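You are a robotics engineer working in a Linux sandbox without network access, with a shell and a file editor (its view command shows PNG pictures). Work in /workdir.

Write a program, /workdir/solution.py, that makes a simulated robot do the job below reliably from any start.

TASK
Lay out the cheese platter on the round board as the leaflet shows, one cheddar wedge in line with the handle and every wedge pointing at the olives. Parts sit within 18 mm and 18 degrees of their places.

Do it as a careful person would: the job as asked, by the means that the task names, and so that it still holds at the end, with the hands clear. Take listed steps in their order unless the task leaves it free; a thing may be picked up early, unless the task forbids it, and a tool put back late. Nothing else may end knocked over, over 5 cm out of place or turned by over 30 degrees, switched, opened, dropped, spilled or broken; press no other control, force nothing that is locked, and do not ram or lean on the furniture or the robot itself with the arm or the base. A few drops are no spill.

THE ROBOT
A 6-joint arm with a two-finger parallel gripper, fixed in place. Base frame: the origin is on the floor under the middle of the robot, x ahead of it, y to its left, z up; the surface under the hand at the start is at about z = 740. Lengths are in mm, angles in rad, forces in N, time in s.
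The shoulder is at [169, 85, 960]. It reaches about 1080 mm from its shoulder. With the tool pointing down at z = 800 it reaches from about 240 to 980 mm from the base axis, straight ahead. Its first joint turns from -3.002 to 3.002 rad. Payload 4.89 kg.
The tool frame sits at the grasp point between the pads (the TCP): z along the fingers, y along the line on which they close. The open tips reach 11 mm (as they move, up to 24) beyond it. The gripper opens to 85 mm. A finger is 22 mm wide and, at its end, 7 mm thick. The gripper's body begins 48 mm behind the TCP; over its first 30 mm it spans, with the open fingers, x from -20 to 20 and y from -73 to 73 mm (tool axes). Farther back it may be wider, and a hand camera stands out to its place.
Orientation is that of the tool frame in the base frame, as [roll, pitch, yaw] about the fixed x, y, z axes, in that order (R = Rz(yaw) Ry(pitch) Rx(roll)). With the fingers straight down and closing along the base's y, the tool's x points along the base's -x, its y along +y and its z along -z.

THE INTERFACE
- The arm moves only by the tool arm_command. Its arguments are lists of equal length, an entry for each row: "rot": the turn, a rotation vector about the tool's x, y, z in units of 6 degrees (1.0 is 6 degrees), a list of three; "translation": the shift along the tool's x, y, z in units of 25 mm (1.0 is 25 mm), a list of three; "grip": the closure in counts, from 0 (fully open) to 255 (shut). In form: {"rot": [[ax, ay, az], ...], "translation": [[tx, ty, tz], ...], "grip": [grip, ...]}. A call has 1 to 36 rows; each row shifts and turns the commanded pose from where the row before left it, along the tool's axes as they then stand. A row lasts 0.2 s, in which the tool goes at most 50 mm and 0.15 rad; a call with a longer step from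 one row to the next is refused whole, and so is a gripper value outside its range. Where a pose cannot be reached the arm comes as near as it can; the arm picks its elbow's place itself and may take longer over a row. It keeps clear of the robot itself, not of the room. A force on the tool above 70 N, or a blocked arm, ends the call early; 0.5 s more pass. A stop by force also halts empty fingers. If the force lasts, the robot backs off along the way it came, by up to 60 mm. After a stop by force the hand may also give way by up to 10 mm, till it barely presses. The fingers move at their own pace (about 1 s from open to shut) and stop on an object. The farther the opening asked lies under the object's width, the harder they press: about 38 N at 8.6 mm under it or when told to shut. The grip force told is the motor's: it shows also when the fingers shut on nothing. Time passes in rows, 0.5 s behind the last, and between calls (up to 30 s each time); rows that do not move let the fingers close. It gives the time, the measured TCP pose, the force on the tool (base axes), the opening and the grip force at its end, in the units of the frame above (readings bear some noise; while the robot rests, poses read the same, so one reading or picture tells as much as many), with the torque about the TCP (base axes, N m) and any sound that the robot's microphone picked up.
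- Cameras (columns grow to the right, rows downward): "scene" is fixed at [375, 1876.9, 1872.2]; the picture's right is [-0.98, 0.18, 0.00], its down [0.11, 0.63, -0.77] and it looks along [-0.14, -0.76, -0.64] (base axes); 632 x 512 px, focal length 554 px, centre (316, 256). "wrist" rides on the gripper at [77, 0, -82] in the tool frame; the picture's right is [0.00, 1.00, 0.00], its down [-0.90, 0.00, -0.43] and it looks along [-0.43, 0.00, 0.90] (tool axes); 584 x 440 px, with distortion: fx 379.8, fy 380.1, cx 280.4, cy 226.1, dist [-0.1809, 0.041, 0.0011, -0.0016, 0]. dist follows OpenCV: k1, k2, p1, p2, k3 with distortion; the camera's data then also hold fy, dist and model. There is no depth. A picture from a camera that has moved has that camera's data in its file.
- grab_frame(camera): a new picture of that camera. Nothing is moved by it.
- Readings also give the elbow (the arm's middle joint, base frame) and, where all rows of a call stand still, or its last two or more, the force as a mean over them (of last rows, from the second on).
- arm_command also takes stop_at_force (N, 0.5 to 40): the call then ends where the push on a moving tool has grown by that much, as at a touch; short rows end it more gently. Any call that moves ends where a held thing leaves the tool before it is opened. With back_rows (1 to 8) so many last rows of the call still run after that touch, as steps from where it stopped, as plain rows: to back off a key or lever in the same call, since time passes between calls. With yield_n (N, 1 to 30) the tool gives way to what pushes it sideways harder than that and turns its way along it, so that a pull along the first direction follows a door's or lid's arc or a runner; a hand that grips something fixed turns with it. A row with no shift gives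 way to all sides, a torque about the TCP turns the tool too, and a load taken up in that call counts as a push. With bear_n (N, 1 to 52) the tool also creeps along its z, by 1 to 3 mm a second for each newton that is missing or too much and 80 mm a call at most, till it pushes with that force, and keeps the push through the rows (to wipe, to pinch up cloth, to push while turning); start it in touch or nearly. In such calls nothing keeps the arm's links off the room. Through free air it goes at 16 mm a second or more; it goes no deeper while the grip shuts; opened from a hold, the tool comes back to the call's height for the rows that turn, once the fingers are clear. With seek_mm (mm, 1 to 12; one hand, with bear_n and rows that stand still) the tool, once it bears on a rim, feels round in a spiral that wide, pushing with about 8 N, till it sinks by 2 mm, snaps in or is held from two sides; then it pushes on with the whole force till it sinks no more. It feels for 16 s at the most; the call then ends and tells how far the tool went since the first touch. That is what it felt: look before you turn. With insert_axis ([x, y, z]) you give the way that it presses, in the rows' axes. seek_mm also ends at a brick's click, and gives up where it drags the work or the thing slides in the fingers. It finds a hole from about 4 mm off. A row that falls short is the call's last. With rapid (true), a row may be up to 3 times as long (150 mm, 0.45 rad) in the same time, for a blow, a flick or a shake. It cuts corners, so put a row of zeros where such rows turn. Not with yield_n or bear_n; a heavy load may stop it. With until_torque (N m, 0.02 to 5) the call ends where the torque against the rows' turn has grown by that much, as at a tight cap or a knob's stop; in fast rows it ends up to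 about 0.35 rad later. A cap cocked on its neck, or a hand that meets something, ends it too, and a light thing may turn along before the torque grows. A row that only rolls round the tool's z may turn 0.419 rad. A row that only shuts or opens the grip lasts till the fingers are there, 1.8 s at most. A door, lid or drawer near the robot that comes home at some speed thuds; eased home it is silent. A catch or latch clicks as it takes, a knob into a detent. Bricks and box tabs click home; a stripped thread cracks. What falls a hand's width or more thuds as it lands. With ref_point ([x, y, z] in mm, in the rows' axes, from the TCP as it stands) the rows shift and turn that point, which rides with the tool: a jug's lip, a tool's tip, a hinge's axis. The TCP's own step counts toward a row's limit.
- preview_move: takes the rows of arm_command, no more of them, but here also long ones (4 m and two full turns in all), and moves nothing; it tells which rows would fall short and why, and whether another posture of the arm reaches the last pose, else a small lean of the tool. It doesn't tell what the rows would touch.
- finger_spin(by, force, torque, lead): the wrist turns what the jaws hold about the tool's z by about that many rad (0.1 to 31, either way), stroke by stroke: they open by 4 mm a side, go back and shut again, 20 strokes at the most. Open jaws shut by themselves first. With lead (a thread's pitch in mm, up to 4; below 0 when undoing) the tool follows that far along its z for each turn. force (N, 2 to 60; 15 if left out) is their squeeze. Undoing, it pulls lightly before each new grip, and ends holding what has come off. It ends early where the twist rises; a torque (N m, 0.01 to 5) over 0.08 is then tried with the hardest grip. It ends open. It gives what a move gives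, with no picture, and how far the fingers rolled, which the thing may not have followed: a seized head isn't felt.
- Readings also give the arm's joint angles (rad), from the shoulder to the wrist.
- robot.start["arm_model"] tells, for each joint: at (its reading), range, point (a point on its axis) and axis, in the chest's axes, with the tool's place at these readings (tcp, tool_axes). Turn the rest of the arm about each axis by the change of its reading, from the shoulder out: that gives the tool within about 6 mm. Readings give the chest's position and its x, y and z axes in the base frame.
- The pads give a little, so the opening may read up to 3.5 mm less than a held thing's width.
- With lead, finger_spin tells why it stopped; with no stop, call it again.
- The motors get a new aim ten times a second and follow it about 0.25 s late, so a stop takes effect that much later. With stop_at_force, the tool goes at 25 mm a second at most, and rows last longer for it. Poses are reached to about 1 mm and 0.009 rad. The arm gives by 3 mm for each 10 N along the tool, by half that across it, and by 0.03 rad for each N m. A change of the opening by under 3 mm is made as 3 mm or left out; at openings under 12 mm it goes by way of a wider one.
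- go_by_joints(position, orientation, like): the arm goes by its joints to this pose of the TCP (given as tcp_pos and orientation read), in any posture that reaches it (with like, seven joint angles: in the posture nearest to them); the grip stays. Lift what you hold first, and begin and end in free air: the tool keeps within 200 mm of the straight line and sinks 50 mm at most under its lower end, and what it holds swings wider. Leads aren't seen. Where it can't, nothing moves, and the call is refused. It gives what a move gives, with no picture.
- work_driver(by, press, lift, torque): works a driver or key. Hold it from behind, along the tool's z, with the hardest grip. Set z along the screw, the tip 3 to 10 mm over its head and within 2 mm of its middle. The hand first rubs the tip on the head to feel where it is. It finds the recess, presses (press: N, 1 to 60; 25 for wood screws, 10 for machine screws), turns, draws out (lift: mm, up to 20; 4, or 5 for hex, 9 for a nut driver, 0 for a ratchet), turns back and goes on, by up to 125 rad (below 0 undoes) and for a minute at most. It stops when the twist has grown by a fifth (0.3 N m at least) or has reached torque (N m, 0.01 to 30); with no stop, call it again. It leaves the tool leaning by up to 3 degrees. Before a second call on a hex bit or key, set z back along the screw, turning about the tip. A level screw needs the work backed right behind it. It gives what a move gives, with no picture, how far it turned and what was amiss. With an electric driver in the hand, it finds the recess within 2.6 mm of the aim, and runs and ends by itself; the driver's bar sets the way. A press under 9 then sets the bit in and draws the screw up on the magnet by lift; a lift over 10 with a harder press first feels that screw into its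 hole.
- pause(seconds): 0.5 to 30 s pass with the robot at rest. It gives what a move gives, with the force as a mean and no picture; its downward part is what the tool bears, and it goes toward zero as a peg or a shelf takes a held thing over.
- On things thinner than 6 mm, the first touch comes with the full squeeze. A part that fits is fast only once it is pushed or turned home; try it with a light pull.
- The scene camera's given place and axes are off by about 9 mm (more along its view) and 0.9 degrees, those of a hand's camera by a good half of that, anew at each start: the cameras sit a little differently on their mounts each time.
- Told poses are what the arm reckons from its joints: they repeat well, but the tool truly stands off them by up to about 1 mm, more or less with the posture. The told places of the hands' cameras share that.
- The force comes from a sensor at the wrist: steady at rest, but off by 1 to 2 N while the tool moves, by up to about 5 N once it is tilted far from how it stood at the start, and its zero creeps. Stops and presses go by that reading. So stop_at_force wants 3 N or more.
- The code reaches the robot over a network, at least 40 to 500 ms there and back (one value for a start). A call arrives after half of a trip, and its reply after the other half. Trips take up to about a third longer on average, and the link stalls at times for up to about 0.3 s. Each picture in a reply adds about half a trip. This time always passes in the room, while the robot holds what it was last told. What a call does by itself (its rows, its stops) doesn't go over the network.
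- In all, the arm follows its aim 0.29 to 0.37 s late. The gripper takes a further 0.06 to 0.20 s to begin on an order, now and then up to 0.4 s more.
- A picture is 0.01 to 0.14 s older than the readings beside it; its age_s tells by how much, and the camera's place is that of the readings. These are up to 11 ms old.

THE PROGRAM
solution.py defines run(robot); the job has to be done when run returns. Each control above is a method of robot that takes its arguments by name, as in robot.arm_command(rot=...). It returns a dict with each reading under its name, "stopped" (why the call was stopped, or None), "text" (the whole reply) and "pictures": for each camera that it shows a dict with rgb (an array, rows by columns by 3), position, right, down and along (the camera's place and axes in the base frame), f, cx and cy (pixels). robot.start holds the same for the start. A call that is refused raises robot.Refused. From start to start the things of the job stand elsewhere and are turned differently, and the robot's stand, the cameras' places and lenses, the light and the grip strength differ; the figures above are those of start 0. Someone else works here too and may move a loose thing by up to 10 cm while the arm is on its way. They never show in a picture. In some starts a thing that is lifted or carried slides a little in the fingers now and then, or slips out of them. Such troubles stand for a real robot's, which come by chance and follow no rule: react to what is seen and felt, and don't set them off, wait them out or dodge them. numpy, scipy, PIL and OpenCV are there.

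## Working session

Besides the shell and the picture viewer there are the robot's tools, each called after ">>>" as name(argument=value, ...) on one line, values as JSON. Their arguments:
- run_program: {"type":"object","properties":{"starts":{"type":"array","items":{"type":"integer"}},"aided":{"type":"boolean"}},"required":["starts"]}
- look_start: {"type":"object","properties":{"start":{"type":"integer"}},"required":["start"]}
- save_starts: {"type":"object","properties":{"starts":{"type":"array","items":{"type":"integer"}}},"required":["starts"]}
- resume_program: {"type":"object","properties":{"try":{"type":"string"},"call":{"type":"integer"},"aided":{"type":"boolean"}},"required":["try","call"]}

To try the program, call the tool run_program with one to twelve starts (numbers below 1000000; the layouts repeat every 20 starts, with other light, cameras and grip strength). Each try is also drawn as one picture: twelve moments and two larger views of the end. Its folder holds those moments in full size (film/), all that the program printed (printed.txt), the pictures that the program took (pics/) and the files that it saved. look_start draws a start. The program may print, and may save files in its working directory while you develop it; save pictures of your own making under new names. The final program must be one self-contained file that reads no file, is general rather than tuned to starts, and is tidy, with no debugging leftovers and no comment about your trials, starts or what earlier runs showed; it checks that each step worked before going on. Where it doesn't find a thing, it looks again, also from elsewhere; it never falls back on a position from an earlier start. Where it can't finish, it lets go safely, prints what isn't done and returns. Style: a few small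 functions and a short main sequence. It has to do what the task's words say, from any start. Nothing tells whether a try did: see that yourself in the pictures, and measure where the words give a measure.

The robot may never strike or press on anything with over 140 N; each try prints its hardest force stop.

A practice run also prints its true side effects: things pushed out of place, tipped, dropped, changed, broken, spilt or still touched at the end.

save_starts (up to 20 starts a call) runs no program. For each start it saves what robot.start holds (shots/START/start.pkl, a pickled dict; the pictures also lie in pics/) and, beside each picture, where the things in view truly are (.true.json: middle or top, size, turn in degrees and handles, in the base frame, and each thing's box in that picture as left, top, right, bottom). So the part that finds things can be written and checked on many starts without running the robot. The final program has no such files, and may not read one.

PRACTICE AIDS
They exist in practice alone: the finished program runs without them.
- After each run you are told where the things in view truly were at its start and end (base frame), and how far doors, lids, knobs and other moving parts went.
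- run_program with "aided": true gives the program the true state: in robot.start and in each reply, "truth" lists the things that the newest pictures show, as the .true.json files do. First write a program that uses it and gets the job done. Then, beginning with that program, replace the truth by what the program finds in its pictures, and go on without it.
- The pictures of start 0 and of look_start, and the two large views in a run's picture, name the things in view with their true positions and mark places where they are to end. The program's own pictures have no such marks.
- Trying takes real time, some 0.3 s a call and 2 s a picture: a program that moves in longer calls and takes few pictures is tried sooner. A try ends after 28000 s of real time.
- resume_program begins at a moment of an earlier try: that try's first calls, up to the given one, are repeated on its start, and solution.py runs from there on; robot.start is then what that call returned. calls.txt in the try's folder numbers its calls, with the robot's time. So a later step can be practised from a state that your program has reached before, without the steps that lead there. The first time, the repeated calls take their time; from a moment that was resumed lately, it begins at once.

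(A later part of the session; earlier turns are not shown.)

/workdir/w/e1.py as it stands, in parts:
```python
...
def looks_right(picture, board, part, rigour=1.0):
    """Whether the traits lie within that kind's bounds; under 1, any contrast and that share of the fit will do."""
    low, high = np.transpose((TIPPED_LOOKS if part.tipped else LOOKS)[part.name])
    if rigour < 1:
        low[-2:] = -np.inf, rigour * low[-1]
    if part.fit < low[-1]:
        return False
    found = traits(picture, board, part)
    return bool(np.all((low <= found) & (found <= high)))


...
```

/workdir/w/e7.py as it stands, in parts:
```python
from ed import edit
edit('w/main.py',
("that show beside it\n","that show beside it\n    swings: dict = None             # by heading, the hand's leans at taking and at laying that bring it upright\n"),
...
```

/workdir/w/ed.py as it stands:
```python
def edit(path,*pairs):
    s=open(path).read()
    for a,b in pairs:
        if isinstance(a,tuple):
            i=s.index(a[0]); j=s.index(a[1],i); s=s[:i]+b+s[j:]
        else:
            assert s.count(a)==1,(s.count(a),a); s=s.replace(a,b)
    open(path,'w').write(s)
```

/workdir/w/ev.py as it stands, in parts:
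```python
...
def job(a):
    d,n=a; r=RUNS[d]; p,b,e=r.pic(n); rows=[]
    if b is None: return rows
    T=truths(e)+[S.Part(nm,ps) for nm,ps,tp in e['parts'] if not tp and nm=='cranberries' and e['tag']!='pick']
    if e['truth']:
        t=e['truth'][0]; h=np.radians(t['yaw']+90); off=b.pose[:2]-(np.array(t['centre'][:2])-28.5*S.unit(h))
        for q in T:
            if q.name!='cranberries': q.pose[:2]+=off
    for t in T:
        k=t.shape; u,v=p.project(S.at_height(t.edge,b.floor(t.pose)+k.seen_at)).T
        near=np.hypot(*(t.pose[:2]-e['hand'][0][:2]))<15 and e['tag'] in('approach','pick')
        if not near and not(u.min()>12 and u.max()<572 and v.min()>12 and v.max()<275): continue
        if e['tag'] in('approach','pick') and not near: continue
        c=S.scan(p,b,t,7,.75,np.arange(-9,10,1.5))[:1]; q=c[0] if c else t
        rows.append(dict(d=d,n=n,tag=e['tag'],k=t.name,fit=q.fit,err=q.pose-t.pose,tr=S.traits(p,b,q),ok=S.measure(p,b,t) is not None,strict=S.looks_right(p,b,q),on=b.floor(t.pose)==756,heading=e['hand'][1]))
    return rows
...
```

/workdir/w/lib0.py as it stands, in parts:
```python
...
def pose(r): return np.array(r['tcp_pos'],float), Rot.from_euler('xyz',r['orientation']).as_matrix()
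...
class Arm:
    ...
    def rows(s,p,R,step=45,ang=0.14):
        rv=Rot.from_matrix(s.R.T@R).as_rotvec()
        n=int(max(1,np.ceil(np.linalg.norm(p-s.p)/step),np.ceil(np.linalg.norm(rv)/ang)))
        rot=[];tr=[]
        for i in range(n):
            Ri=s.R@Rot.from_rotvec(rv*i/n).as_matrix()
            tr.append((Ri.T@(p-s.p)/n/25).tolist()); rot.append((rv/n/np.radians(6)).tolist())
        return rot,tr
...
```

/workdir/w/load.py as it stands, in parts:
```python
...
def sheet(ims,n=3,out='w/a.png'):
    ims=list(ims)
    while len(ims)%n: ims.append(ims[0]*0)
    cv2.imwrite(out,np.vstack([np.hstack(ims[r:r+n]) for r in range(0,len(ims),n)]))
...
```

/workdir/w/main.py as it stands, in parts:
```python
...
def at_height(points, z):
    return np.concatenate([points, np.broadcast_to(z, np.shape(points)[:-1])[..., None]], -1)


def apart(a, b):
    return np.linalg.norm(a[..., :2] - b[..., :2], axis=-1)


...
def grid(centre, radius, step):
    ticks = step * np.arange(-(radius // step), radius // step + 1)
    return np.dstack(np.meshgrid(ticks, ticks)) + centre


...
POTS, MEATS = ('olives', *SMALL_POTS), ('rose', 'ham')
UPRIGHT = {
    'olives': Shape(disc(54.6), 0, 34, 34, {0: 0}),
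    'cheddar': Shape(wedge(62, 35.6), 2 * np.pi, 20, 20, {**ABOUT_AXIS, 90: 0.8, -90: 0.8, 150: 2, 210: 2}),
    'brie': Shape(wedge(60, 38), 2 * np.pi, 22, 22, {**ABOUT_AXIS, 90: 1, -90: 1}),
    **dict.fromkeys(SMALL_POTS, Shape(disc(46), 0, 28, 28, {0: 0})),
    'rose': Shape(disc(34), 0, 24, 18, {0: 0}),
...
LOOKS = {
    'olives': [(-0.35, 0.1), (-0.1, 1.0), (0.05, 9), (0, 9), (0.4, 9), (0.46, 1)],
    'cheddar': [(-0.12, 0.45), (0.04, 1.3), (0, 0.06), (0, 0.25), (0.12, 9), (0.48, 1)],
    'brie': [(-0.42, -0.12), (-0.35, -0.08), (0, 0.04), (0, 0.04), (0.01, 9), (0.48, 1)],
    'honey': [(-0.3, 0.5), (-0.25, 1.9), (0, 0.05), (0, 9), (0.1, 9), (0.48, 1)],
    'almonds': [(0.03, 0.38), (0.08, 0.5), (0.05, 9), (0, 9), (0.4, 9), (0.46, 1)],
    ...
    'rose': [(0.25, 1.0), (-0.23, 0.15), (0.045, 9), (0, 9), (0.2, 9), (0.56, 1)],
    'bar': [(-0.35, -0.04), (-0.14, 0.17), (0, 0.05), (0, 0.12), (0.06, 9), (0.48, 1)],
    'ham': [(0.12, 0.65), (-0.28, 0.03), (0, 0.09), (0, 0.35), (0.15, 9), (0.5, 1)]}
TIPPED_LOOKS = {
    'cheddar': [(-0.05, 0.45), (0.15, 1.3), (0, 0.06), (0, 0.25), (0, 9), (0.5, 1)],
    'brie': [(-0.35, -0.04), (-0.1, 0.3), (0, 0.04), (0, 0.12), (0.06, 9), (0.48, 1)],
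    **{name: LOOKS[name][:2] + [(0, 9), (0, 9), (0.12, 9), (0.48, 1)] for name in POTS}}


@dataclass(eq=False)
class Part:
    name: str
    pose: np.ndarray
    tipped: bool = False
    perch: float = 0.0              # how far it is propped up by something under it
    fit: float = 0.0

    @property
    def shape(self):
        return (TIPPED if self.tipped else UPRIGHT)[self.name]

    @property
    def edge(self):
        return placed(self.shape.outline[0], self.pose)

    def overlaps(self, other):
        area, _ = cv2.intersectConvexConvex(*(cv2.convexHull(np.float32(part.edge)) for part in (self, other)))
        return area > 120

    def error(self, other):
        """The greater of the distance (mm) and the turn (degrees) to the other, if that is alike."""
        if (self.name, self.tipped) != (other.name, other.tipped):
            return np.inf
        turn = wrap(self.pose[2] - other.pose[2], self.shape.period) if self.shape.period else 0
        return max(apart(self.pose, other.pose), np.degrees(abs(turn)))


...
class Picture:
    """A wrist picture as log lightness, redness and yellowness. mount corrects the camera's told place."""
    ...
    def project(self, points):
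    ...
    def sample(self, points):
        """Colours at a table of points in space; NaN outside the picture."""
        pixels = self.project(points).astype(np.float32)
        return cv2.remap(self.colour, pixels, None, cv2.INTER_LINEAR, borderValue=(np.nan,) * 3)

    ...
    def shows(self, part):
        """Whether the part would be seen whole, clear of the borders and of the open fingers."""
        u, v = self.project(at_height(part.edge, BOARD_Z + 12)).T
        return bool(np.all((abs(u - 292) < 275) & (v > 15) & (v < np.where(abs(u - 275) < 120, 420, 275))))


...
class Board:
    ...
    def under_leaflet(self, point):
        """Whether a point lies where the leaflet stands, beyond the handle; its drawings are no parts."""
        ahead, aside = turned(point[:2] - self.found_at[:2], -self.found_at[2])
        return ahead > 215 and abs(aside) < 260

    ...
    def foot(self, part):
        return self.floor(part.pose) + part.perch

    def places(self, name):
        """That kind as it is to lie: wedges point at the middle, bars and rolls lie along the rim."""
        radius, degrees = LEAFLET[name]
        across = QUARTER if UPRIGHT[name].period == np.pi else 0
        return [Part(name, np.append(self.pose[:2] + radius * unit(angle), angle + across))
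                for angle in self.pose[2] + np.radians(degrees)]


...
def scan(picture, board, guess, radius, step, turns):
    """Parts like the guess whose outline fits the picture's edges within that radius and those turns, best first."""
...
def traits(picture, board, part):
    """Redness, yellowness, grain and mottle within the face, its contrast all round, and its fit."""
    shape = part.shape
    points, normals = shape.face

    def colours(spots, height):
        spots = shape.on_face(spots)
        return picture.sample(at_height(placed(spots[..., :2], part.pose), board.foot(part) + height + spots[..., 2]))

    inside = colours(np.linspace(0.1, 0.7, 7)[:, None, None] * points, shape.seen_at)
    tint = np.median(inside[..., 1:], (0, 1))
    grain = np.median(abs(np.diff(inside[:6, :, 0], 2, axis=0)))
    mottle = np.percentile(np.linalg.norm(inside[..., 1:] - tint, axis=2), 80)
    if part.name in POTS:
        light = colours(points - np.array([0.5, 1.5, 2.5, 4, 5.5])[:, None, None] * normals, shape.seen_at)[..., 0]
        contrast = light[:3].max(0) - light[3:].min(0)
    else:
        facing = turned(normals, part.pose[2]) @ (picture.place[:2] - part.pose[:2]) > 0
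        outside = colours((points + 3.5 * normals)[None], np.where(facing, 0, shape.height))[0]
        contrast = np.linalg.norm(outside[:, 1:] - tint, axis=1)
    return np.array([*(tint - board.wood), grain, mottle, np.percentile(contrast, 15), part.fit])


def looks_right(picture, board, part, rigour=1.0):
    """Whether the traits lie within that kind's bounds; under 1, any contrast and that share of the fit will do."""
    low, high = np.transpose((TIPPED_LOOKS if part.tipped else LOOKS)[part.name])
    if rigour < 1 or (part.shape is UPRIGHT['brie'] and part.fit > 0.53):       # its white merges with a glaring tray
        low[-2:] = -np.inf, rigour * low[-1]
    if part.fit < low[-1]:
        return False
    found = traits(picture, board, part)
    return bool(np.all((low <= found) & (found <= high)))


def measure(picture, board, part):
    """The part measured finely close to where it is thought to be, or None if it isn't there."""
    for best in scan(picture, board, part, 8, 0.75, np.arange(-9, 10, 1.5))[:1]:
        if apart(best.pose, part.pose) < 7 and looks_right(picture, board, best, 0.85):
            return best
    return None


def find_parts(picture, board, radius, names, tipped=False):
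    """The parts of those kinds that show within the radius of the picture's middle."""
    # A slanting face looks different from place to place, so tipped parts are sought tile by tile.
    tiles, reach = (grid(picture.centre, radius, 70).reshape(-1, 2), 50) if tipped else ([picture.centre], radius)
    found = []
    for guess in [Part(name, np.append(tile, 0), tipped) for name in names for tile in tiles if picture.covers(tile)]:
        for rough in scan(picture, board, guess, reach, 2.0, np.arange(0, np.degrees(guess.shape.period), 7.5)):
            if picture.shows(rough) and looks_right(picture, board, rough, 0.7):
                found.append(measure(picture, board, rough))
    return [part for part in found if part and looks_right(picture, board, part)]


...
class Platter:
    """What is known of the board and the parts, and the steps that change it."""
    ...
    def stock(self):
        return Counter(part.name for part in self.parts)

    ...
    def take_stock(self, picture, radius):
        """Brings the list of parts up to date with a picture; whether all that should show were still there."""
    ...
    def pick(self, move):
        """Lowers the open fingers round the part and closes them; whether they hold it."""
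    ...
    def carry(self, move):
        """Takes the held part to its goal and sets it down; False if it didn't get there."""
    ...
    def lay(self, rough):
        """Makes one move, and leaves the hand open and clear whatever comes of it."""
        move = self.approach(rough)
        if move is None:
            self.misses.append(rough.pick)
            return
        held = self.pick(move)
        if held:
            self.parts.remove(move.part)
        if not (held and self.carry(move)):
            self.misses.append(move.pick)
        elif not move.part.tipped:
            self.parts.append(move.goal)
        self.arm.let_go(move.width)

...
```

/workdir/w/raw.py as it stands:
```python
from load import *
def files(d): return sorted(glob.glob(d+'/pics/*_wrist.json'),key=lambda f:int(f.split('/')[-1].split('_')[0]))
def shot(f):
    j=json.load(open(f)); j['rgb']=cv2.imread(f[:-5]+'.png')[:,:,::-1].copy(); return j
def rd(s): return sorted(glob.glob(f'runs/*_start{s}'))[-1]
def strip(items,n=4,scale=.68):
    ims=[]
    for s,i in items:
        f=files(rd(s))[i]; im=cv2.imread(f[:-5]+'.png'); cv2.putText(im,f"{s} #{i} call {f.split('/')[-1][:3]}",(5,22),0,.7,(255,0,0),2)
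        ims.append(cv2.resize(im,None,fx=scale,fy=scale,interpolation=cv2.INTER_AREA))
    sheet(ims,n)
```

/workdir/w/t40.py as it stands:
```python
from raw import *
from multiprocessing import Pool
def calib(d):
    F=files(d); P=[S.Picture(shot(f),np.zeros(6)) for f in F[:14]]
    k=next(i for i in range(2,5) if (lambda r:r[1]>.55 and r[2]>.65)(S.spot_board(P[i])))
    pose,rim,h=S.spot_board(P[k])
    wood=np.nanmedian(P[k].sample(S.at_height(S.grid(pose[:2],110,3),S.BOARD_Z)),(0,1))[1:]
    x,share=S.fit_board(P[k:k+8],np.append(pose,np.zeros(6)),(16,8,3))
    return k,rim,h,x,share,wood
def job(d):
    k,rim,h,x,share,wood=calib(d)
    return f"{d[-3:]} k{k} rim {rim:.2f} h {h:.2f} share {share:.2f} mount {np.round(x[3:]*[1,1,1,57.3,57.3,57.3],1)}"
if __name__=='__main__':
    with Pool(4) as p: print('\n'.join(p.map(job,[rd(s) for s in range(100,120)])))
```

View /workdir/w/a.png

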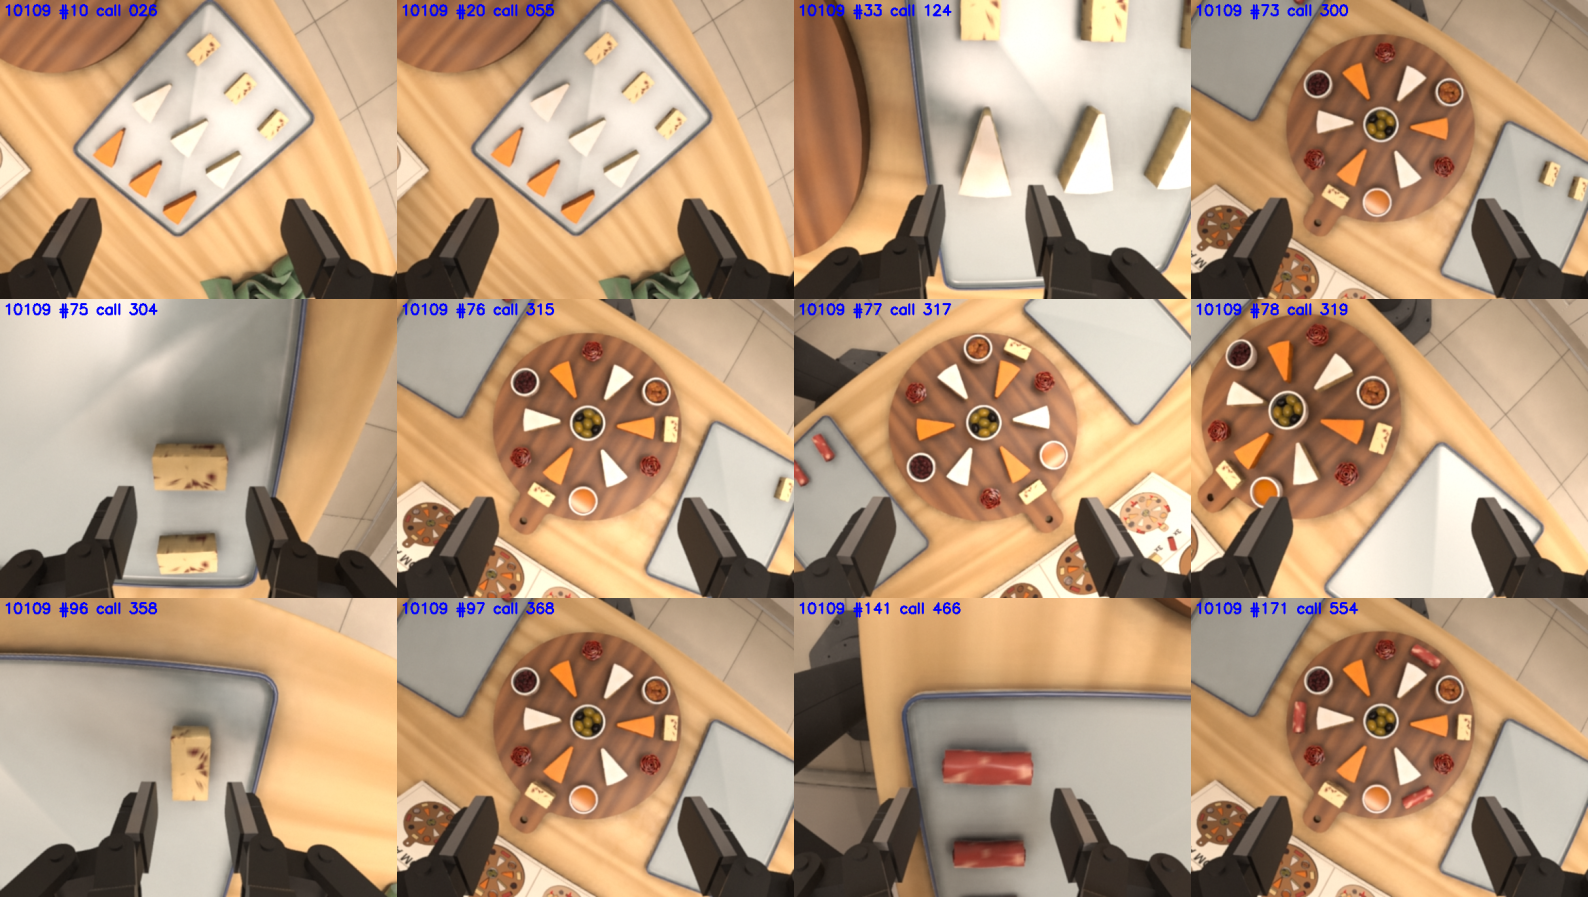

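```bash
cd /workdir && export OMP_NUM_THREADS=1 OPENBLAS_NUM_THREADS=1 && cat > w/t49.py <<'E'
from t40 import *
d=rd(10109); k,rim,h,x,share,wood=calib(d); F=files(d); b=S.Board(x[:3],x[:3],wood); print('wood',wood,'mount',x[3:])
def rep(i,part):
    pic=S.Picture(shot(F[i]),x[3:])
    for m in S.scan(pic,b,part,8,.75,np.arange(-9,10,1.5))[:1]:
        t=S.traits(pic,b,m); lo,hi=np.transpose(S.LOOKS[part.name]); u,v=pic.project(S.at_height(m.pose[:2],b.foot(m)+m.shape.seen_at)).astype(int)
        w=np.nanmedian(pic.sample(S.at_height(S.grid(x[:2],110,3),S.BOARD_Z)),(0,1))
        print(i,part.name,t,'OUT',np.flatnonzero((t<lo)|(t>hi)),'rgb',pic.shot['rgb'][v,u],'wood here',w)
for i in (73,76,77,78,79,80,142):
    for g in b.places('bar')[:2]: rep(i,g)
for i in (10,20,33):
    for q in [(876,183,-32),(833,123,-35),(790,63,-38)][2*(i==33):]: rep(i,S.Part('brie',np.array([q[0],q[1],np.radians(q[2])])))
for i in (10,):
    for q in [(798,238,-30),(755,178,-34),(712,118,-38)]: rep(i,S.Part('bar',np.array([q[0],q[1],np.radians(q[2])])))
for i in (162,163):
    for n in S.LEAFLET:
        for g in b.places(n):
            pic=S.Picture(shot(F[i]),x[3:])
            if not S.measure(pic,b,g): rep(i,g)
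E
python w/t49.py
```

```text
wood [0.387 0.337] mount [-1.07   2.89  -1.486 -0.003  0.003 -0.004]
73 bar [-0.266 -0.019  0.007  0.055  0.223  0.666] OUT [] rgb [255 227 164] wood here [4.608 0.368 0.296]
76 bar [-0.377 -0.021  0.005  0.085  0.331  0.639] OUT [0] rgb [255 254 183] wood here [4.726 0.365 0.293]
76 bar [-0.363 -0.016  0.005  0.065  0.318  0.614] OUT [0] rgb [255 252 181] wood here [4.726 0.365 0.293]
77 bar [-0.386 -0.084  0.003  0.05   0.322  0.605] OUT [0] rgb [254 255 198] wood here [4.792 0.351 0.277]
77 bar [-0.382 -0.039  0.004  0.064  0.315  0.619] OUT [0] rgb [255 255 189] wood here [4.792 0.351 0.277]
78 bar [-0.372 -0.013  0.005  0.082  0.367  0.632] OUT [0] rgb [255 255 182] wood here [4.585 0.387 0.329]
78 bar [-0.304  0.007  0.006  0.058  0.257  0.624] OUT [] rgb [255 237 166] wood here [4.585 0.387 0.329]
79 bar [  nan   nan   nan   nan   nan 0.361] OUT [5] rgb [255 252 183] wood here [4.626 0.369 0.305]
79 bar [-0.352 -0.027  0.007  0.067  0.305  0.613] OUT [0] rgb [254 247 179] wood here [4.626 0.369 0.305]
80 bar [  nan   nan   nan   nan   nan 0.359] OUT [5] rgb [255 255 188] wood here [4.691 0.385 0.335]
80 bar [-0.331 -0.006  0.006  0.088  0.291  0.593] OUT [] rgb [255 242 172] wood here [4.691 0.385 0.335]
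142 bar [-0.341 -0.018  0.008  0.094  0.24   0.466] OUT [5] rgb [255 240 173] wood here [4.682 0.367 0.295]
142 bar [-0.327 -0.017  0.004  0.057  0.279  0.628] OUT [] rgb [255 243 175] wood here [4.682 0.367 0.295]
10 brie [-0.387 -0.276  0.001  0.011  0.052  0.633] OUT [] rgb [255 255 241] wood here [4.755 0.399 0.357]
10 brie [-0.386 -0.259  0.001  0.014  0.055  0.639] OUT [] rgb [255 255 236] wood here [4.755 0.399 0.357]
10 brie [-0.341 -0.235  0.003  0.018  0.029  0.629] OUT [] rgb [255 244 220] wood here [4.755 0.399 0.357]
20 brie [-0.368 -0.255  0.002  0.009  0.039  0.653] OUT [] rgb [254 250 230] wood here [4.716 0.4   0.359]
20 brie [-0.357 -0.251  0.002  0.011  0.032  0.647] OUT [] rgb [255 248 226] wood here [4.716 0.4   0.359]
20 brie [-0.302 -0.235  0.002  0.015  0.024  0.62 ] OUT [] rgb [255 234 211] wood here [4.716 0.4   0.359]
33 brie [-0.306 -0.209  0.004  0.06   0.024  0.59 ] OUT [3] rgb [255 231 203] wood here [4.745 0.407 0.367]
10 bar [-0.357 -0.038  0.006  0.06   0.234  0.655] OUT [0] rgb [254 248 182] wood here [4.755 0.399 0.357]
10 bar [-0.325 -0.028  0.006  0.05   0.246  0.635] OUT [] rgb [255 242 175] wood here [4.755 0.399 0.357]
10 bar [-0.236  0.009  0.006  0.044  0.267  0.669] OUT [] rgb [255 221 154] wood here [4.755 0.399 0.357]
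162 bar [-0.382 -0.034  0.005  0.08   0.288  0.452] OUT [0 5] rgb [255 254 186] wood here [4.737 0.363 0.289]
162 bar [-0.379 -0.022  0.005  0.069  0.328  0.614] OUT [0] rgb [253 253 183] wood here [4.737 0.363 0.289]
163 bar [-0.383 -0.058  0.005  0.082  0.253  0.453] OUT [0 5] rgb [255 253 190] wood here [4.744 0.353 0.276]
163 bar [-0.356 -0.024  0.005  0.076  0.287  0.629] OUT [0] rgb [255 248 180] wood here [4.744 0.353 0.276]
```

```bash
cd /workdir && export OMP_NUM_THREADS=1 OPENBLAS_NUM_THREADS=1 && cp w/main.py w/main_v6.py && python - <<'E'
import sys; sys.path.insert(0,'w')
from ed import edit
edit('w/main.py',
("""    **{name: LOOKS[name][:2] + [(0, 9), (0, 9), (0.12, 9), (0.48, 1)] for name in POTS}}
""","""    **{name: LOOKS[name][:2] + [(0, 9), (0, 9), (0.12, 9), (0.48, 1)] for name in POTS}}
BLEACHED = [(-0.15, 0), (-0.1, 0), (0, 0), (0, 0.06), (0, 0), (0, 0)]       # added where a face is overexposed
"""),
("""    @property
    def edge(self):
""","""    @property
    def looks(self):
        return np.array((TIPPED_LOOKS if self.tipped else LOOKS)[self.name])

    @property
    def edge(self):
"""),
('''    """Redness, yellowness, grain and mottle within the face, its contrast all round, and its fit."""
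''','''    """Redness, yellowness, grain and mottle of the face, its contrast all round and its fit; and if it is bleached."""
'''),
("""    return np.array([*(tint - board.wood), grain, mottle, np.percentile(contrast, 15), part.fit])
""","""    bleached = np.mean(inside @ [1, 2 / 3, 1 / 3] > np.log(256)) > 0.2          # the red channel is at its limit
    return np.array([*(tint - board.wood), grain, mottle, np.percentile(contrast, 15), part.fit]), bleached
"""),
(("def looks_right(","def find_parts("),'''def looks_right(picture, board, part, rigour=1.0):
    """Whether the traits lie within that kind's bounds; under 1, any contrast and that share of the fit will do."""
    bounds = part.looks
    if rigour < 1 or (part.shape is UPRIGHT['brie'] and part.fit > 0.53):       # its white merges with a glaring tray
        bounds[-2:, 0] = -np.inf, rigour * bounds[-1, 0]
    if part.fit < bounds[-1, 0]:
        return False
    found, bleached = traits(picture, board, part)
    low, high = (bounds + BLEACHED if bleached else bounds).T
    return bool(np.all((low <= found) & (found <= high)))


def stands_out(picture, board, part):
    """Whether the outline is beyond doubt, whatever the light does to the colours."""
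    contrast, fit = part.looks[-2:, 0]
    return part.fit > fit + 0.05 and traits(picture, board, part)[0][-2] > contrast


def measure(picture, board, part):
    """The part measured finely close to where it is thought to be, or None if it isn't there."""
    for best in scan(picture, board, part, 8, 0.75, np.arange(-9, 10, 1.5))[:1]:
        if apart(best.pose, part.pose) < 7:
            return best if looks_right(picture, board, best, 0.85) or stands_out(picture, board, best) else None
    return None


'''))
E
sed -n '/^def traits/,/^def find_parts/p' w/main.py | tail -48; awk 'length>120' w/main.py; ls shots | head -3; ls shots/0 shots/0/pics; head -c 700 shots/0/pics/000_wrist.true.json
```

```text
    points, normals = shape.face

    def colours(spots, height):
        spots = shape.on_face(spots)
        return picture.sample(at_height(placed(spots[..., :2], part.pose), board.foot(part) + height + spots[..., 2]))

    inside = colours(np.linspace(0.1, 0.7, 7)[:, None, None] * points, shape.seen_at)
    tint = np.median(inside[..., 1:], (0, 1))
    grain = np.median(abs(np.diff(inside[:6, :, 0], 2, axis=0)))
    mottle = np.percentile(np.linalg.norm(inside[..., 1:] - tint, axis=2), 80)
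    if part.name in POTS:
        light = colours(points - np.array([0.5, 1.5, 2.5, 4, 5.5])[:, None, None] * normals, shape.seen_at)[..., 0]
        contrast = light[:3].max(0) - light[3:].min(0)
    else:
        facing = turned(normals, part.pose[2]) @ (picture.place[:2] - part.pose[:2]) > 0
        outside = colours((points + 3.5 * normals)[None], np.where(facing, 0, shape.height))[0]
        contrast = np.linalg.norm(outside[:, 1:] - tint, axis=1)
    bleached = np.mean(inside @ [1, 2 / 3, 1 / 3] > np.log(256)) > 0.2          # the red channel is at its limit
    return np.array([*(tint - board.wood), grain, mottle, np.percentile(contrast, 15), part.fit]), bleached


def looks_right(picture, board, part, rigour=1.0):
    """Whether the traits lie within that kind's bounds; under 1, any contrast and that share of the fit will do."""
    bounds = part.looks
    if rigour < 1 or (part.shape is UPRIGHT['brie'] and part.fit > 0.53):       # its white merges with a glaring tray
        bounds[-2:, 0] = -np.inf, rigour * bounds[-1, 0]
    if part.fit < bounds[-1, 0]:
        return False
    found, bleached = traits(picture, board, part)
    low, high = (bounds + BLEACHED if bleached else bounds).T
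    return bool(np.all((low <= found) & (found <= high)))


def stands_out(picture, board, part):
    """Whether the outline is beyond doubt, whatever the light does to the colours."""
    contrast, fit = part.looks[-2:, 0]
    return part.fit > fit + 0.05 and traits(picture, board, part)[0][-2] > contrast


def measure(picture, board, part):
    """The part measured finely close to where it is thought to be, or None if it isn't there."""
    for best in scan(picture, board, part, 8, 0.75, np.arange(-9, 10, 1.5))[:1]:
        if apart(best.pose, part.pose) < 7:
            return best if looks_right(picture, board, best, 0.85) or stands_out(picture, board, best) else None
    return None


def find_parts(picture, board, radius, names, tipped=False):
0
1
10
shots/0:
pics
start.pkl

shots/0/pics:
000_scene.json
000_scene.png
000_scene.true.json
000_wrist.json
000_wrist.png
000_wrist.true.json
{"time_s": 0.0, "things": [{"name": "round board", "centre": [664.0, -240.0, 748.0], "size": [330.0, 387.0, 16.0], "yaw": -135.0, "tilt": 0, "foot_top_z": [740.0, 756.0], "box": [153, 199, 408, 403]}, {"name": "small olive bowl", "centre": [488.0, -520.0, 761.0], "size": [55.0, 55.0, 34.0], "yaw": -137.0, "tilt": 0, "foot_top_z": [744.0, 778.0], "box": [-1, 193, 49, 243]}, {"name": "thick cheddar wedge", "centre": [980.0, -3.0, 754.0], "size": [62.0, 36.0, 20.0], "yaw": -52.0, "tilt": 0, "foot_top_z": [744.0, 764.0], "box": [380, 447, 418, 474]}, {"name": "thick brie wedge", "centre": [920.0, 75.0, 755.0], "size": [60.0, 38.0, 22.0], "yaw": -49.0, "tilt": 0, "foot_top_z": [744.0, 766.0], "bo
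```

>>> save_starts(starts=[200,201,202,203,204,205,206,207,209,210,211,212,213,215,216,217,218,219,220,10109])

```text
shots/200: start.pkl, pics/000_scene.true.json, pics/000_wrist.true.json
shots/201: start.pkl, pics/000_scene.true.json, pics/000_wrist.true.json
shots/202: start.pkl, pics/000_scene.true.json, pics/000_wrist.true.json
shots/203: start.pkl, pics/000_scene.true.json, pics/000_wrist.true.json
shots/204: start.pkl, pics/000_scene.true.json, pics/000_wrist.true.json
shots/205: start.pkl, pics/000_scene.true.json, pics/000_wrist.true.json
shots/206: start.pkl, pics/000_scene.true.json, pics/000_wrist.true.json
shots/207: start.pkl, pics/000_scene.true.json, pics/000_wrist.true.json
shots/209: start.pkl, pics/000_scene.true.json, pics/000_wrist.true.json
shots/210: start.pkl, pics/000_scene.true.json, pics/000_wrist.true.json
shots/211: start.pkl, pics/000_scene.true.json, pics/000_wrist.true.json
shots/212: start.pkl, pics/000_scene.true.json, pics/000_wrist.true.json
shots/213: start.pkl, pics/000_scene.true.json, pics/000_wrist.true.json
shots/215: start.pkl, pics/000_scene.true.json, pics/000_wrist.true.json
shots/216: start.pkl, pics/000_scene.true.json, pics/000_wrist.true.json
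shots/217: start.pkl, pics/000_scene.true.json, pics/000_wrist.true.json
shots/218: start.pkl, pics/000_scene.true.json, pics/000_wrist.true.json
shots/219: start.pkl, pics/000_scene.true.json, pics/000_wrist.true.json
shots/220: start.pkl, pics/000_scene.true.json, pics/000_wrist.true.json
shots/10109: start.pkl, pics/000_scene.true.json, pics/000_wrist.true.json
```

```bash
cd /workdir && export OMP_NUM_THREADS=1 OPENBLAS_NUM_THREADS=1 && sed -i 's/S.traits(p,b,q)/S.traits(p,b,q)[0]/' w/ev.py && sed -i 's/(16,8,3)/(16,16,8,5,3)/' w/t40.py && cat > w/t50.py <<'E'
"""cache calibration and tray parts of the unaided runs"""
from t40 import *
import os
class Rb:
    start=dict(gripper_width=85,grip_force=0,orientation=[np.pi,0,np.pi],tcp_pos=[400,0,1100])
C=pickle.load(open('w/cache.pkl','rb')) if os.path.exists('w/cache.pkl') else {}
for d in sys.argv[1:]:
    k,rim,h,x,share,wood=calib(d); F=files(d)
    p=S.Platter(Rb()); p.mount=x[3:]; p.board=S.Board(x[:3],x[:3],wood); i=k+8
    while sum(p.stock.values())<19 and 1000<shot(F[i])['position'][2]<1150: p.take_stock(S.Picture(shot(F[i]),p.mount),260); i+=1
    pic=S.Picture(shot(F[k]),x[3:]); w=np.nanmedian(pic.sample(S.at_height(S.grid(x[:2],110,3),S.BOARD_Z)),(0,1))
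    C[d]=(k,x,wood,[(q.name,q.pose) for q in p.parts]); print(d.split('start')[1],i-k-8,'ok' if p.stock==S.STOCK else p.stock,w.round(2),end=' | ',flush=True)
pickle.dump(C,open('w/cache.pkl','wb'))
E
timeout 570 python w/t50.py runs/042_* runs/043_* runs/044_*
```

```text
100 2 ok [4.53 0.29 0.3 ] | 101 2 ok [4.6  0.34 0.32] | 102 2 ok [4.86 0.33 0.28] | 103 2 ok [4.62 0.33 0.28] | 104 8 ok [4.59 0.24 0.22] | 105 2 ok [4.67 0.37 0.31] | 106 2 ok [4.89 0.33 0.3 ] | 107 2 ok [4.7  0.39 0.32] | 108 0 Counter() [4.74 0.31 0.25] | 109 2 ok [4.45 0.33 0.27] | 110 2 ok [4.69 0.29 0.25] | 111 2 ok [4.53 0.31 0.24] | 112 2 ok [4.39 0.31 0.31] | 113 2 ok [4.8  0.24 0.27] | 114 2 ok [4.48 0.23 0.23] | 115 2 ok [4.76 0.32 0.28] | 116 3 Counter({'cheddar': 3, 'brie': 3, 'rose': 3, 'ham': 3, 'bar': 2, 'honey': 1, 'olives': 1, 'almonds': 1, 'cranberries': 1}) [4.69 0.37 0.35] | 117 10 ok [4.68 0.35 0.32] | 118 2 ok [4.65 0.31 0.27] | 119 2 ok [4.69 0.33 0.32] | 10109 2 ok [4.82 0.39 0.34] | 1200 2 ok [4.55 0.33 0.33] | 2301 2 ok [4.74 0.32 0.28] | 3402 2 ok [4.67 0.33 0.28] | 4503 2 ok [4.71 0.33 0.26] | 5604 2 ok [4.74 0.28 0.28] | 6705 2 ok [4.63 0.27 0.26] | 7806 2 ok [4.64 0.34 0.25] | 8907 2 ok [4.77 0.29 0.27] | 9008 2 ok [4.67 0.31 0.28] | 
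```

```bash
cd /workdir && export OMP_NUM_THREADS=1 OPENBLAS_NUM_THREADS=1 && cat > w/t51.py <<'E'
from t40 import *
from collections import Counter,defaultdict
C=pickle.load(open('w/cache.pkl','rb')); rows=[]
def lit(f,g):
    j=shot(f); j['rgb']=np.clip(j['rgb']*np.array(g),0,255).astype(np.uint8); return j
for d,(k,x,wood,parts) in C.items():
    if not parts: continue
    F=files(d)
    for g in (1.0,1.25,0.65):
        pic=S.Picture(lit(F[k],g),x[3:]); w=np.nanmedian(pic.sample(S.at_height(S.grid(x[:2],110,3),S.BOARD_Z)),(0,1))[1:]
        b=S.Board(x[:3],x[:3],w); tray=[S.Part(*a) for a in parts]; laid=[q for n in S.LEAFLET for q in b.places(n)]
        for i,P in ((k+8,tray),(k+9,tray),(-1,laid if '10109' not in d else [])):
            pic=S.Picture(lit(F[i],g),x[3:])
            for q in P:
                if pic.shows(q) and S.apart(q.pose,pic.centre)<240:
                    m=S.scan(pic,b,q,7,1.0,np.arange(-6,7,2))[:1]; m=m[0] if m else q
                    t,bl=S.traits(pic,b,m); lo,hi=(m.looks+S.BLEACHED if bl else m.looks).T
                    rows.append((d.split('start')[1],g,i,q.name,t,bl,S.looks_right(pic,b,m),S.looks_right(pic,b,m,.85) or S.stands_out(pic,b,m),[('-' if t[j]<lo[j] else '+')+'rygmcf'[j] for j in range(6) if not lo[j]<=t[j]<=hi[j]]))
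pickle.dump(rows,open('w/rows51.pkl','wb'))
np.set_printoptions(precision=2)
for g in (1.0,1.25,0.65):
    for n in S.LEAFLET:
        R=[r for r in rows if r[1]==g and r[3]==n]; T=np.array([r[4] for r in R])
        print(g,n[:5],len(R),'rej',sum(not r[6] for r in R),'lost',sum(not r[7] for r in R),dict(Counter(c for r in R if not r[6] for c in r[8])),' '.join(f'{a:.2f}..{c:.2f}' for a,c in zip(T.min(0),T.max(0))))
E
timeout 575 python w/t51.py
```

```text
1.0 olive 57 rej 0 lost 0 {} -0.15..-0.09 0.58..0.73 0.17..0.29 0.28..0.47 0.98..1.33 0.57..0.66
1.0 chedd 171 rej 0 lost 0 {} -0.00..0.26 0.21..0.79 0.00..0.02 0.01..0.06 0.30..1.11 0.57..0.77
1.0 brie 171 rej 0 lost 0 {} -0.39..-0.24 -0.28..-0.19 0.00..0.01 0.00..0.02 0.01..0.35 0.51..0.69
1.0 honey 57 rej 1 lost 0 {'-c': 1} 0.04..0.28 0.11..1.03 0.01..0.04 0.11..0.37 -0.30..1.10 0.57..0.71
1.0 almon 57 rej 0 lost 0 {} 0.18..0.25 0.25..0.35 0.07..0.20 0.11..0.18 0.76..1.43 0.58..0.67
1.0 cranb 57 rej 1 lost 0 {'-c': 1} 0.24..0.38 -0.29..-0.23 0.12..0.43 0.09..0.17 -0.27..1.69 0.54..0.67
1.0 rose 171 rej 0 lost 0 {} 0.35..0.59 -0.14..-0.03 0.08..0.59 0.19..0.47 0.35..0.94 0.62..0.78
1.0 bar 168 rej 0 lost 0 {} -0.36..-0.16 -0.08..0.06 0.00..0.02 0.02..0.08 0.10..0.35 0.54..0.68
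1.0 ham 171 rej 0 lost 0 {} 0.30..0.48 -0.17..-0.13 0.01..0.05 0.06..0.19 0.32..0.83 0.59..0.66
1.25 olive 57 rej 0 lost 0 {} -0.15..-0.09 0.61..0.77 0.17..0.30 0.29..0.49 0.93..1.37 0.54..0.65
1.25 chedd 171 rej 0 lost 0 {} -0.22..0.26 0.21..0.81 0.00..0.02 0.02..0.06 0.33..1.13 0.56..0.77
1.25 brie 171 rej 24 lost 17 {'-c': 17, '-f': 24} -0.40..-0.23 -0.35..-0.20 0.00..0.01 0.00..0.05 0.00..0.41 0.00..0.68
1.25 honey 57 rej 1 lost 0 {'-c': 1} -0.04..0.28 0.11..1.07 0.01..0.05 0.11..0.41 -0.30..1.13 0.56..0.69
1.25 almon 57 rej 0 lost 0 {} 0.19..0.26 0.26..0.38 0.07..0.20 0.11..0.19 0.73..1.45 0.58..0.66
1.25 cranb 57 rej 1 lost 0 {'-c': 1} 0.25..0.42 -0.29..-0.23 0.12..0.46 0.10..0.18 -0.27..1.72 0.53..0.66
1.25 rose 171 rej 0 lost 0 {} 0.37..0.62 -0.14..-0.02 0.09..0.62 0.19..0.50 0.36..0.96 0.60..0.78
1.25 bar 168 rej 12 lost 3 {'-f': 12} -0.40..-0.16 -0.23..0.06 0.00..0.02 0.02..0.10 0.06..0.36 0.30..0.66
1.25 ham 171 rej 0 lost 0 {} 0.27..0.49 -0.18..-0.13 0.01..0.05 0.06..0.28 0.33..0.85 0.51..0.66
0.65 olive 57 rej 0 lost 0 {} -0.14..-0.09 0.55..0.67 0.16..0.27 0.26..0.45 0.96..1.30 0.57..0.66
0.65 chedd 171 rej 0 lost 0 {} -0.00..0.26 0.21..0.76 0.00..0.02 0.02..0.06 0.30..1.07 0.58..0.77
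0.65 brie 171 rej 0 lost 0 {} -0.38..-0.24 -0.27..-0.18 0.00..0.01 0.00..0.02 0.01..0.34 0.51..0.69
0.65 honey 57 rej 1 lost 0 {'-c': 1} 0.05..0.27 0.11..0.97 0.01..0.04 0.10..0.35 -0.30..1.06 0.57..0.71
0.65 almon 57 rej 0 lost 0 {} 0.18..0.24 0.23..0.32 0.06..0.19 0.10..0.16 0.75..1.39 0.59..0.67
0.65 cranb 57 rej 1 lost 0 {'-c': 1} 0.21..0.32 -0.27..-0.23 0.11..0.37 0.09..0.15 -0.26..1.63 0.55..0.67
0.65 rose 171 rej 0 lost 0 {} 0.34..0.56 -0.15..-0.03 0.08..0.54 0.18..0.43 0.34..0.90 0.62..0.78
0.65 bar 168 rej 1 lost 0 {'-r': 1} -0.35..-0.15 -0.07..0.07 0.00..0.02 0.02..0.08 0.09..0.34 0.54..0.68
0.65 ham 171 rej 0 lost 0 {} 0.30..0.47 -0.17..-0.13 0.01..0.05 0.06..0.18 0.32..0.80 0.59..0.66
```

```bash
cd /workdir && export OMP_NUM_THREADS=1 OPENBLAS_NUM_THREADS=1 && sed -i "s/    'bar': \[(-0.35, -0.04), (-0.14, 0.17)/    'bar': [(-0.4, -0.04), (-0.14, 0.17)/" w/main.py && grep -n "'bar': \[" w/main.py && cat > w/t52.py <<'E'
from t40 import *
C=pickle.load(open('w/cache.pkl','rb'))
for s,idx in ((10109,[*range(10,20),*range(35,40),58,73,*range(76,95),97]),(106,range(10,22)),(102,[10,11,38,53,68])):
    d=rd(s); k,x,wood,parts=C[d]; F=files(d); b=S.Board(x[:3],x[:3],wood)
    known=[S.Part(*a) for a in parts]+[q for n in S.LEAFLET for q in b.places(n)]; n=0
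    for i in idx:
        pic=S.Picture(shot(F[i]),x[3:])
        found=S.find_parts(pic,b,260,['brie','bar','cheddar','ham','honey'])+(S.find_parts(pic,b,260,['brie','cheddar'],True) if i%3==0 else [])
        for q in found:
            n+=1
            if b.under_leaflet(q.pose): continue
            e=min((S.apart(q.pose,o.pose),o.name) for o in known)
            if e[0]>9 or e[1]!=q.name or q.tipped: print(s,i,q.name,q.tipped,q.pose[:2].round(),*S.traits(pic,b,q),'nearest',round(e[0]),e[1],flush=True)
    print(s,n,'found')
E
timeout 575 python w/t52.py
```

```text
168:    'bar': [(-0.4, -0.04), (-0.14, 0.17), (0, 0.05), (0, 0.12), (0.06, 9), (0.48, 1)],
10109 36 brie True [712. 119.] [-0.364 -0.021  0.006  0.069  0.227  0.649] True nearest 0 bar
10109 36 brie True [754. 179.] [-0.375 -0.025  0.006  0.065  0.248  0.548] True nearest 1 bar
10109 36 brie True [754. 179.] [-0.375 -0.025  0.006  0.065  0.248  0.548] True nearest 1 bar
10109 39 brie True [711. 120.] [-0.294 -0.011  0.006  0.065  0.267  0.575] True nearest 1 bar
10109 39 brie True [754. 180.] [-0.32  -0.022  0.006  0.065  0.237  0.614] True nearest 1 bar
10109 39 brie True [754. 180.] [-0.32  -0.022  0.006  0.065  0.237  0.614] True nearest 1 bar
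10109 39 brie True [797. 240.] [-0.34  -0.028  0.006  0.076  0.24   0.537] True nearest 2 bar
10109 78 brie True [640.  24.] [-0.301  0.005  0.016  0.079  0.256  0.522] True nearest 5 bar
10109 80 brie False [398. -17.] [-0.266 -0.232  0.009  0.017  0.082  0.594] False nearest 111 rose
10109 80 brie False [678. 101.] [-0.358 -0.28   0.003  0.003  0.003  0.557] False nearest 38 bar
10109 84 brie True [797. 240.] [-0.362 -0.027  0.007  0.076  0.246  0.534] True nearest 1 bar
10109 84 brie True [797. 240.] [-0.361 -0.027  0.006  0.084  0.245  0.54 ] True nearest 1 bar
10109 87 brie True [968.  21.] [-0.236  0.018  0.002  0.019  0.086  0.556] True nearest 73 cheddar
10109 87 brie True [968.  21.] [-0.236  0.018  0.002  0.019  0.086  0.556] True nearest 73 cheddar
10109 87 cheddar True [1032.  -46.] [-0.109  0.08   0.001  0.01   0.006  0.504] True nearest 165 cheddar
10109 160 found
106 21 brie True [692. 125.] [-0.291 -0.077  0.01   0.051  0.185  0.501] False nearest 2 bar
106 21 brie True [695. 123.] [-0.293 -0.076  0.009  0.054  0.194  0.499] False nearest 1 bar
106 45 found
102 41 found
```

```bash
cd /workdir && export OMP_NUM_THREADS=1 OPENBLAS_NUM_THREADS=1 && python - <<'E'
import sys; sys.path.insert(0,'w')
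from t40 import *
C=pickle.load(open('w/cache.pkl','rb')); d=rd(10109); k,x,wood,parts=C[d]; F=files(d); b=S.Board(x[:3],x[:3],wood); ims=[]
for i,names,tp in((80,['brie'],False),(87,['brie','cheddar'],True)):
    p=S.Picture(shot(F[i]),x[3:]); im=p.shot['rgb'][:,:,::-1].copy()
    for t in S.find_parts(p,b,260,names,tp):
        for q in p.project(S.at_height(t.edge[::3],b.foot(t)+t.shape.seen_at)): cv2.circle(im,tuple(q.astype(int).tolist()),1,(0,200,0),-1)
    ims.append(im)
sheet(ims,2)
E
```

```text
(no output)
```

View /workdir/w/a.png

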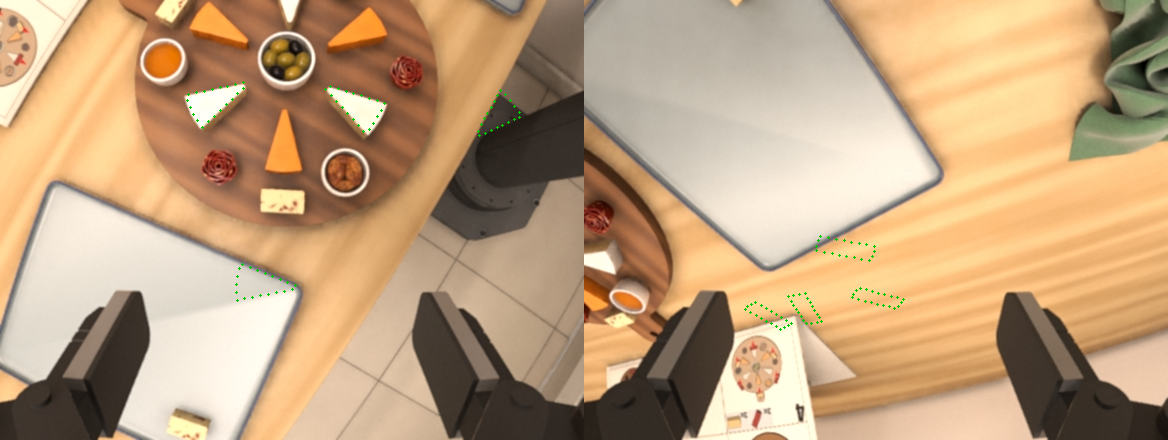

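```bash
cd /workdir && export OMP_NUM_THREADS=1 OPENBLAS_NUM_THREADS=1 && python - <<'E'
import sys; sys.path.insert(0,'w')
from ed import edit
edit('w/main.py',
("""    tint = np.median(inside[..., 1:], (0, 1))
""","""    colour = np.median(inside, (0, 1))
"""),
("""np.linalg.norm(inside[..., 1:] - tint, axis=2), 80)""","""np.linalg.norm((inside - colour)[..., 1:], axis=2), 80)"""),
("""        contrast = np.linalg.norm(outside[:, 1:] - tint, axis=1)
""","""        contrast = np.linalg.norm((outside - colour) * [0.2, 1, 1], axis=1)
"""),
("""np.array([*(tint - board.wood), grain""","""np.array([*(colour[1:] - board.wood), grain"""),
("""    if rigour < 1 or (part.shape is UPRIGHT['brie'] and part.fit > 0.53):       # its white merges with a glaring tray
""","""    if rigour < 1:
"""),
("(bounds + BLEACHED if bleached else bounds).T","(bounds + BLEACHED if bleached and not part.tipped else bounds).T"),
("(0, 0.04), (0, 0.04), (0.01, 9), (0.48, 1)]","(0, 0.04), (0, 0.04), (0.018, 9), (0.48, 1)]"),
("""        held = self.pick(move)
        if held:
            self.parts.remove(move.part)
        if not (held and self.carry(move)):
""","""        self.parts.remove(move.part)        # if it stays behind, it has to be seen anew
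        if not (self.pick(move) and self.carry(move)):
"""))
E
cat > w/t53.py <<'E'
from t40 import *
C=pickle.load(open('w/cache.pkl','rb')); S.LOOKS['brie'][4]=(0,9); S.LOOKS['brie'][5]=(.45,1); T=[];Fa=[]
for d,(k,x,wood,parts) in C.items():
    if not parts: continue
    F=files(d); b=S.Board(x[:3],x[:3],wood); known=[S.Part(*a) for a in parts if a[0]=='brie']+b.places('brie')
    for i,f in enumerate(F):
        j=shot(f)
        if i<k+8 or not 1000<j['position'][2]<1150 or (i>100): continue
        pic=S.Picture(j,x[3:])
        for q in S.find_parts(pic,b,260,['brie']):
            if b.under_leaflet(q.pose): continue
            t,bl=S.traits(pic,b,q); L=pic.sample(S.at_height(q.pose[None,None,:2],b.foot(q)+22))[0,0,0]
            (T if min(S.apart(q.pose,o.pose) for o in known)<9 else Fa).append((d.split('start')[1],i,q.pose[:2].round(),t[3:].round(3),bl,round(float(L),1)))
print(len(T),'true; lowest contrast',sorted(float(t[3][1]) for t in T)[:12],'lowest fit',sorted(float(t[3][2]) for t in T)[:6],'darkest',sorted(t[5] for t in T)[:5])
for f in sorted(Fa,key=lambda f:-f[3][2])[:16]: print(*f)
E
timeout 575 python w/t53.py
```

```text
136 true; lowest contrast [0.023, 0.023, 0.032, 0.037, 0.039, 0.041, 0.041, 0.042, 0.043, 0.043, 0.043, 0.043] lowest fit [0.525, 0.526, 0.528, 0.533, 0.539, 0.553] darkest [5.1, 5.1, 5.1, 5.1, 5.1]
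107 31 [817.  27.] [0.008 0.084 0.669] False 5.4
2301 29 [922.  50.] [0.01  0.047 0.639] False 5.4
4503 33 [928. 152.] [0.009 0.064 0.611] False 5.4
117 35 [846.  -8.] [0.015 0.069 0.598] True 5.5
10109 80 [398. -17.] [0.017 0.116 0.594] False 4.2
104 39 [796. 120.] [0.01  0.101 0.574] False 5.3
10109 80 [678. 101.] [0.003 0.008 0.557] False 5.4
10109 78 [678. 100.] [0.003 0.008 0.523] False 5.4
10109 79 [677. 100.] [0.004 0.007 0.519] False 5.3
7806 10 [716.  21.] [0.009 0.034 0.467] False 4.6
10109 19 [ 274. -149.] [0.029 0.096 0.464] False 4.5
107 31 [731. 151.] [0.004 0.045 0.463] False 5.2
106 21 [784. -45.] [0.008 0.018 0.457] False 5.1
105 40 [ 422. -318.] [0.005 0.01  0.456] False 4.8
10109 15 [756.  36.] [0.005 0.014 0.452] False 5.2
10109 91 [ 276. -220.] [0.005 0.009 0.45 ] False 5.1
```

```bash
cd /workdir && export OMP_NUM_THREADS=1 OPENBLAS_NUM_THREADS=1 && sed -i 's/for g in (1.0,1.25,0.65)/for g in (1.0,1.15)/' w/t51.py && timeout 500 python w/t51.py | cut -c1-60; awk 'length>120' w/main.py; cp w/main.py solution.py; md5sum solution.py; sed -n '/    def lay(self/,/    def lay_kind/p' solution.py
```

```text
1.0 olive 57 rej 0 lost 0 {} -0.15..-0.09 0.58..0.73 0.17..0
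1.0 chedd 171 rej 0 lost 0 {} -0.00..0.26 0.21..0.79 0.00..0
1.0 brie 171 rej 0 lost 0 {} -0.39..-0.24 -0.28..-0.19 0.00.
1.0 honey 57 rej 1 lost 0 {'-c': 1} 0.04..0.28 0.11..1.03 0.
1.0 almon 57 rej 0 lost 0 {} 0.18..0.25 0.25..0.35 0.07..0.2
1.0 cranb 57 rej 1 lost 0 {'-c': 1} 0.24..0.38 -0.29..-0.23 
1.0 rose 171 rej 0 lost 0 {} 0.35..0.59 -0.14..-0.03 0.08..0
1.0 bar 168 rej 0 lost 0 {} -0.36..-0.16 -0.08..0.06 0.00..0
1.0 ham 171 rej 0 lost 0 {} 0.30..0.48 -0.17..-0.13 0.01..0.
1.15 olive 57 rej 0 lost 0 {} -0.15..-0.09 0.60..0.77 0.17..
1.15 chedd 171 rej 0 lost 0 {} -0.14..0.26 0.21..0.82 0.00..
1.15 brie 171 rej 10 lost 1 {'-c': 8, '-f': 7} -0.40..-0.24 
1.15 honey 57 rej 1 lost 0 {'-c': 1} 0.04..0.28 0.11..1.07 0
1.15 almon 57 rej 0 lost 0 {} 0.19..0.25 0.26..0.37 0.07..0.
1.15 cranb 57 rej 1 lost 0 {'-c': 1} 0.25..0.41 -0.29..-0.24
1.15 rose 171 rej 0 lost 0 {} 0.38..0.61 -0.14..-0.02 0.09..
1.15 bar 168 rej 0 lost 0 {} -0.39..-0.16 -0.14..0.06 0.00..
1.15 ham 171 rej 0 lost 0 {} 0.30..0.49 -0.18..-0.13 0.01..0
5ddead06f44fe198153642157c6cdff6  solution.py
    def lay(self, rough):
        """Makes one move, and leaves the hand open and clear whatever comes of it."""
        move = self.approach(rough)
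        if move is None:
            self.misses.append(rough.pick)
            return
        self.parts.remove(move.part)        # if it stays behind, it has to be seen anew
        if not (self.pick(move) and self.carry(move)):
            self.misses.append(move.pick)
        elif not move.part.tipped:
            self.parts.append(move.goal)
        self.arm.let_go(move.width)

    def lay_kind(self, name):
```

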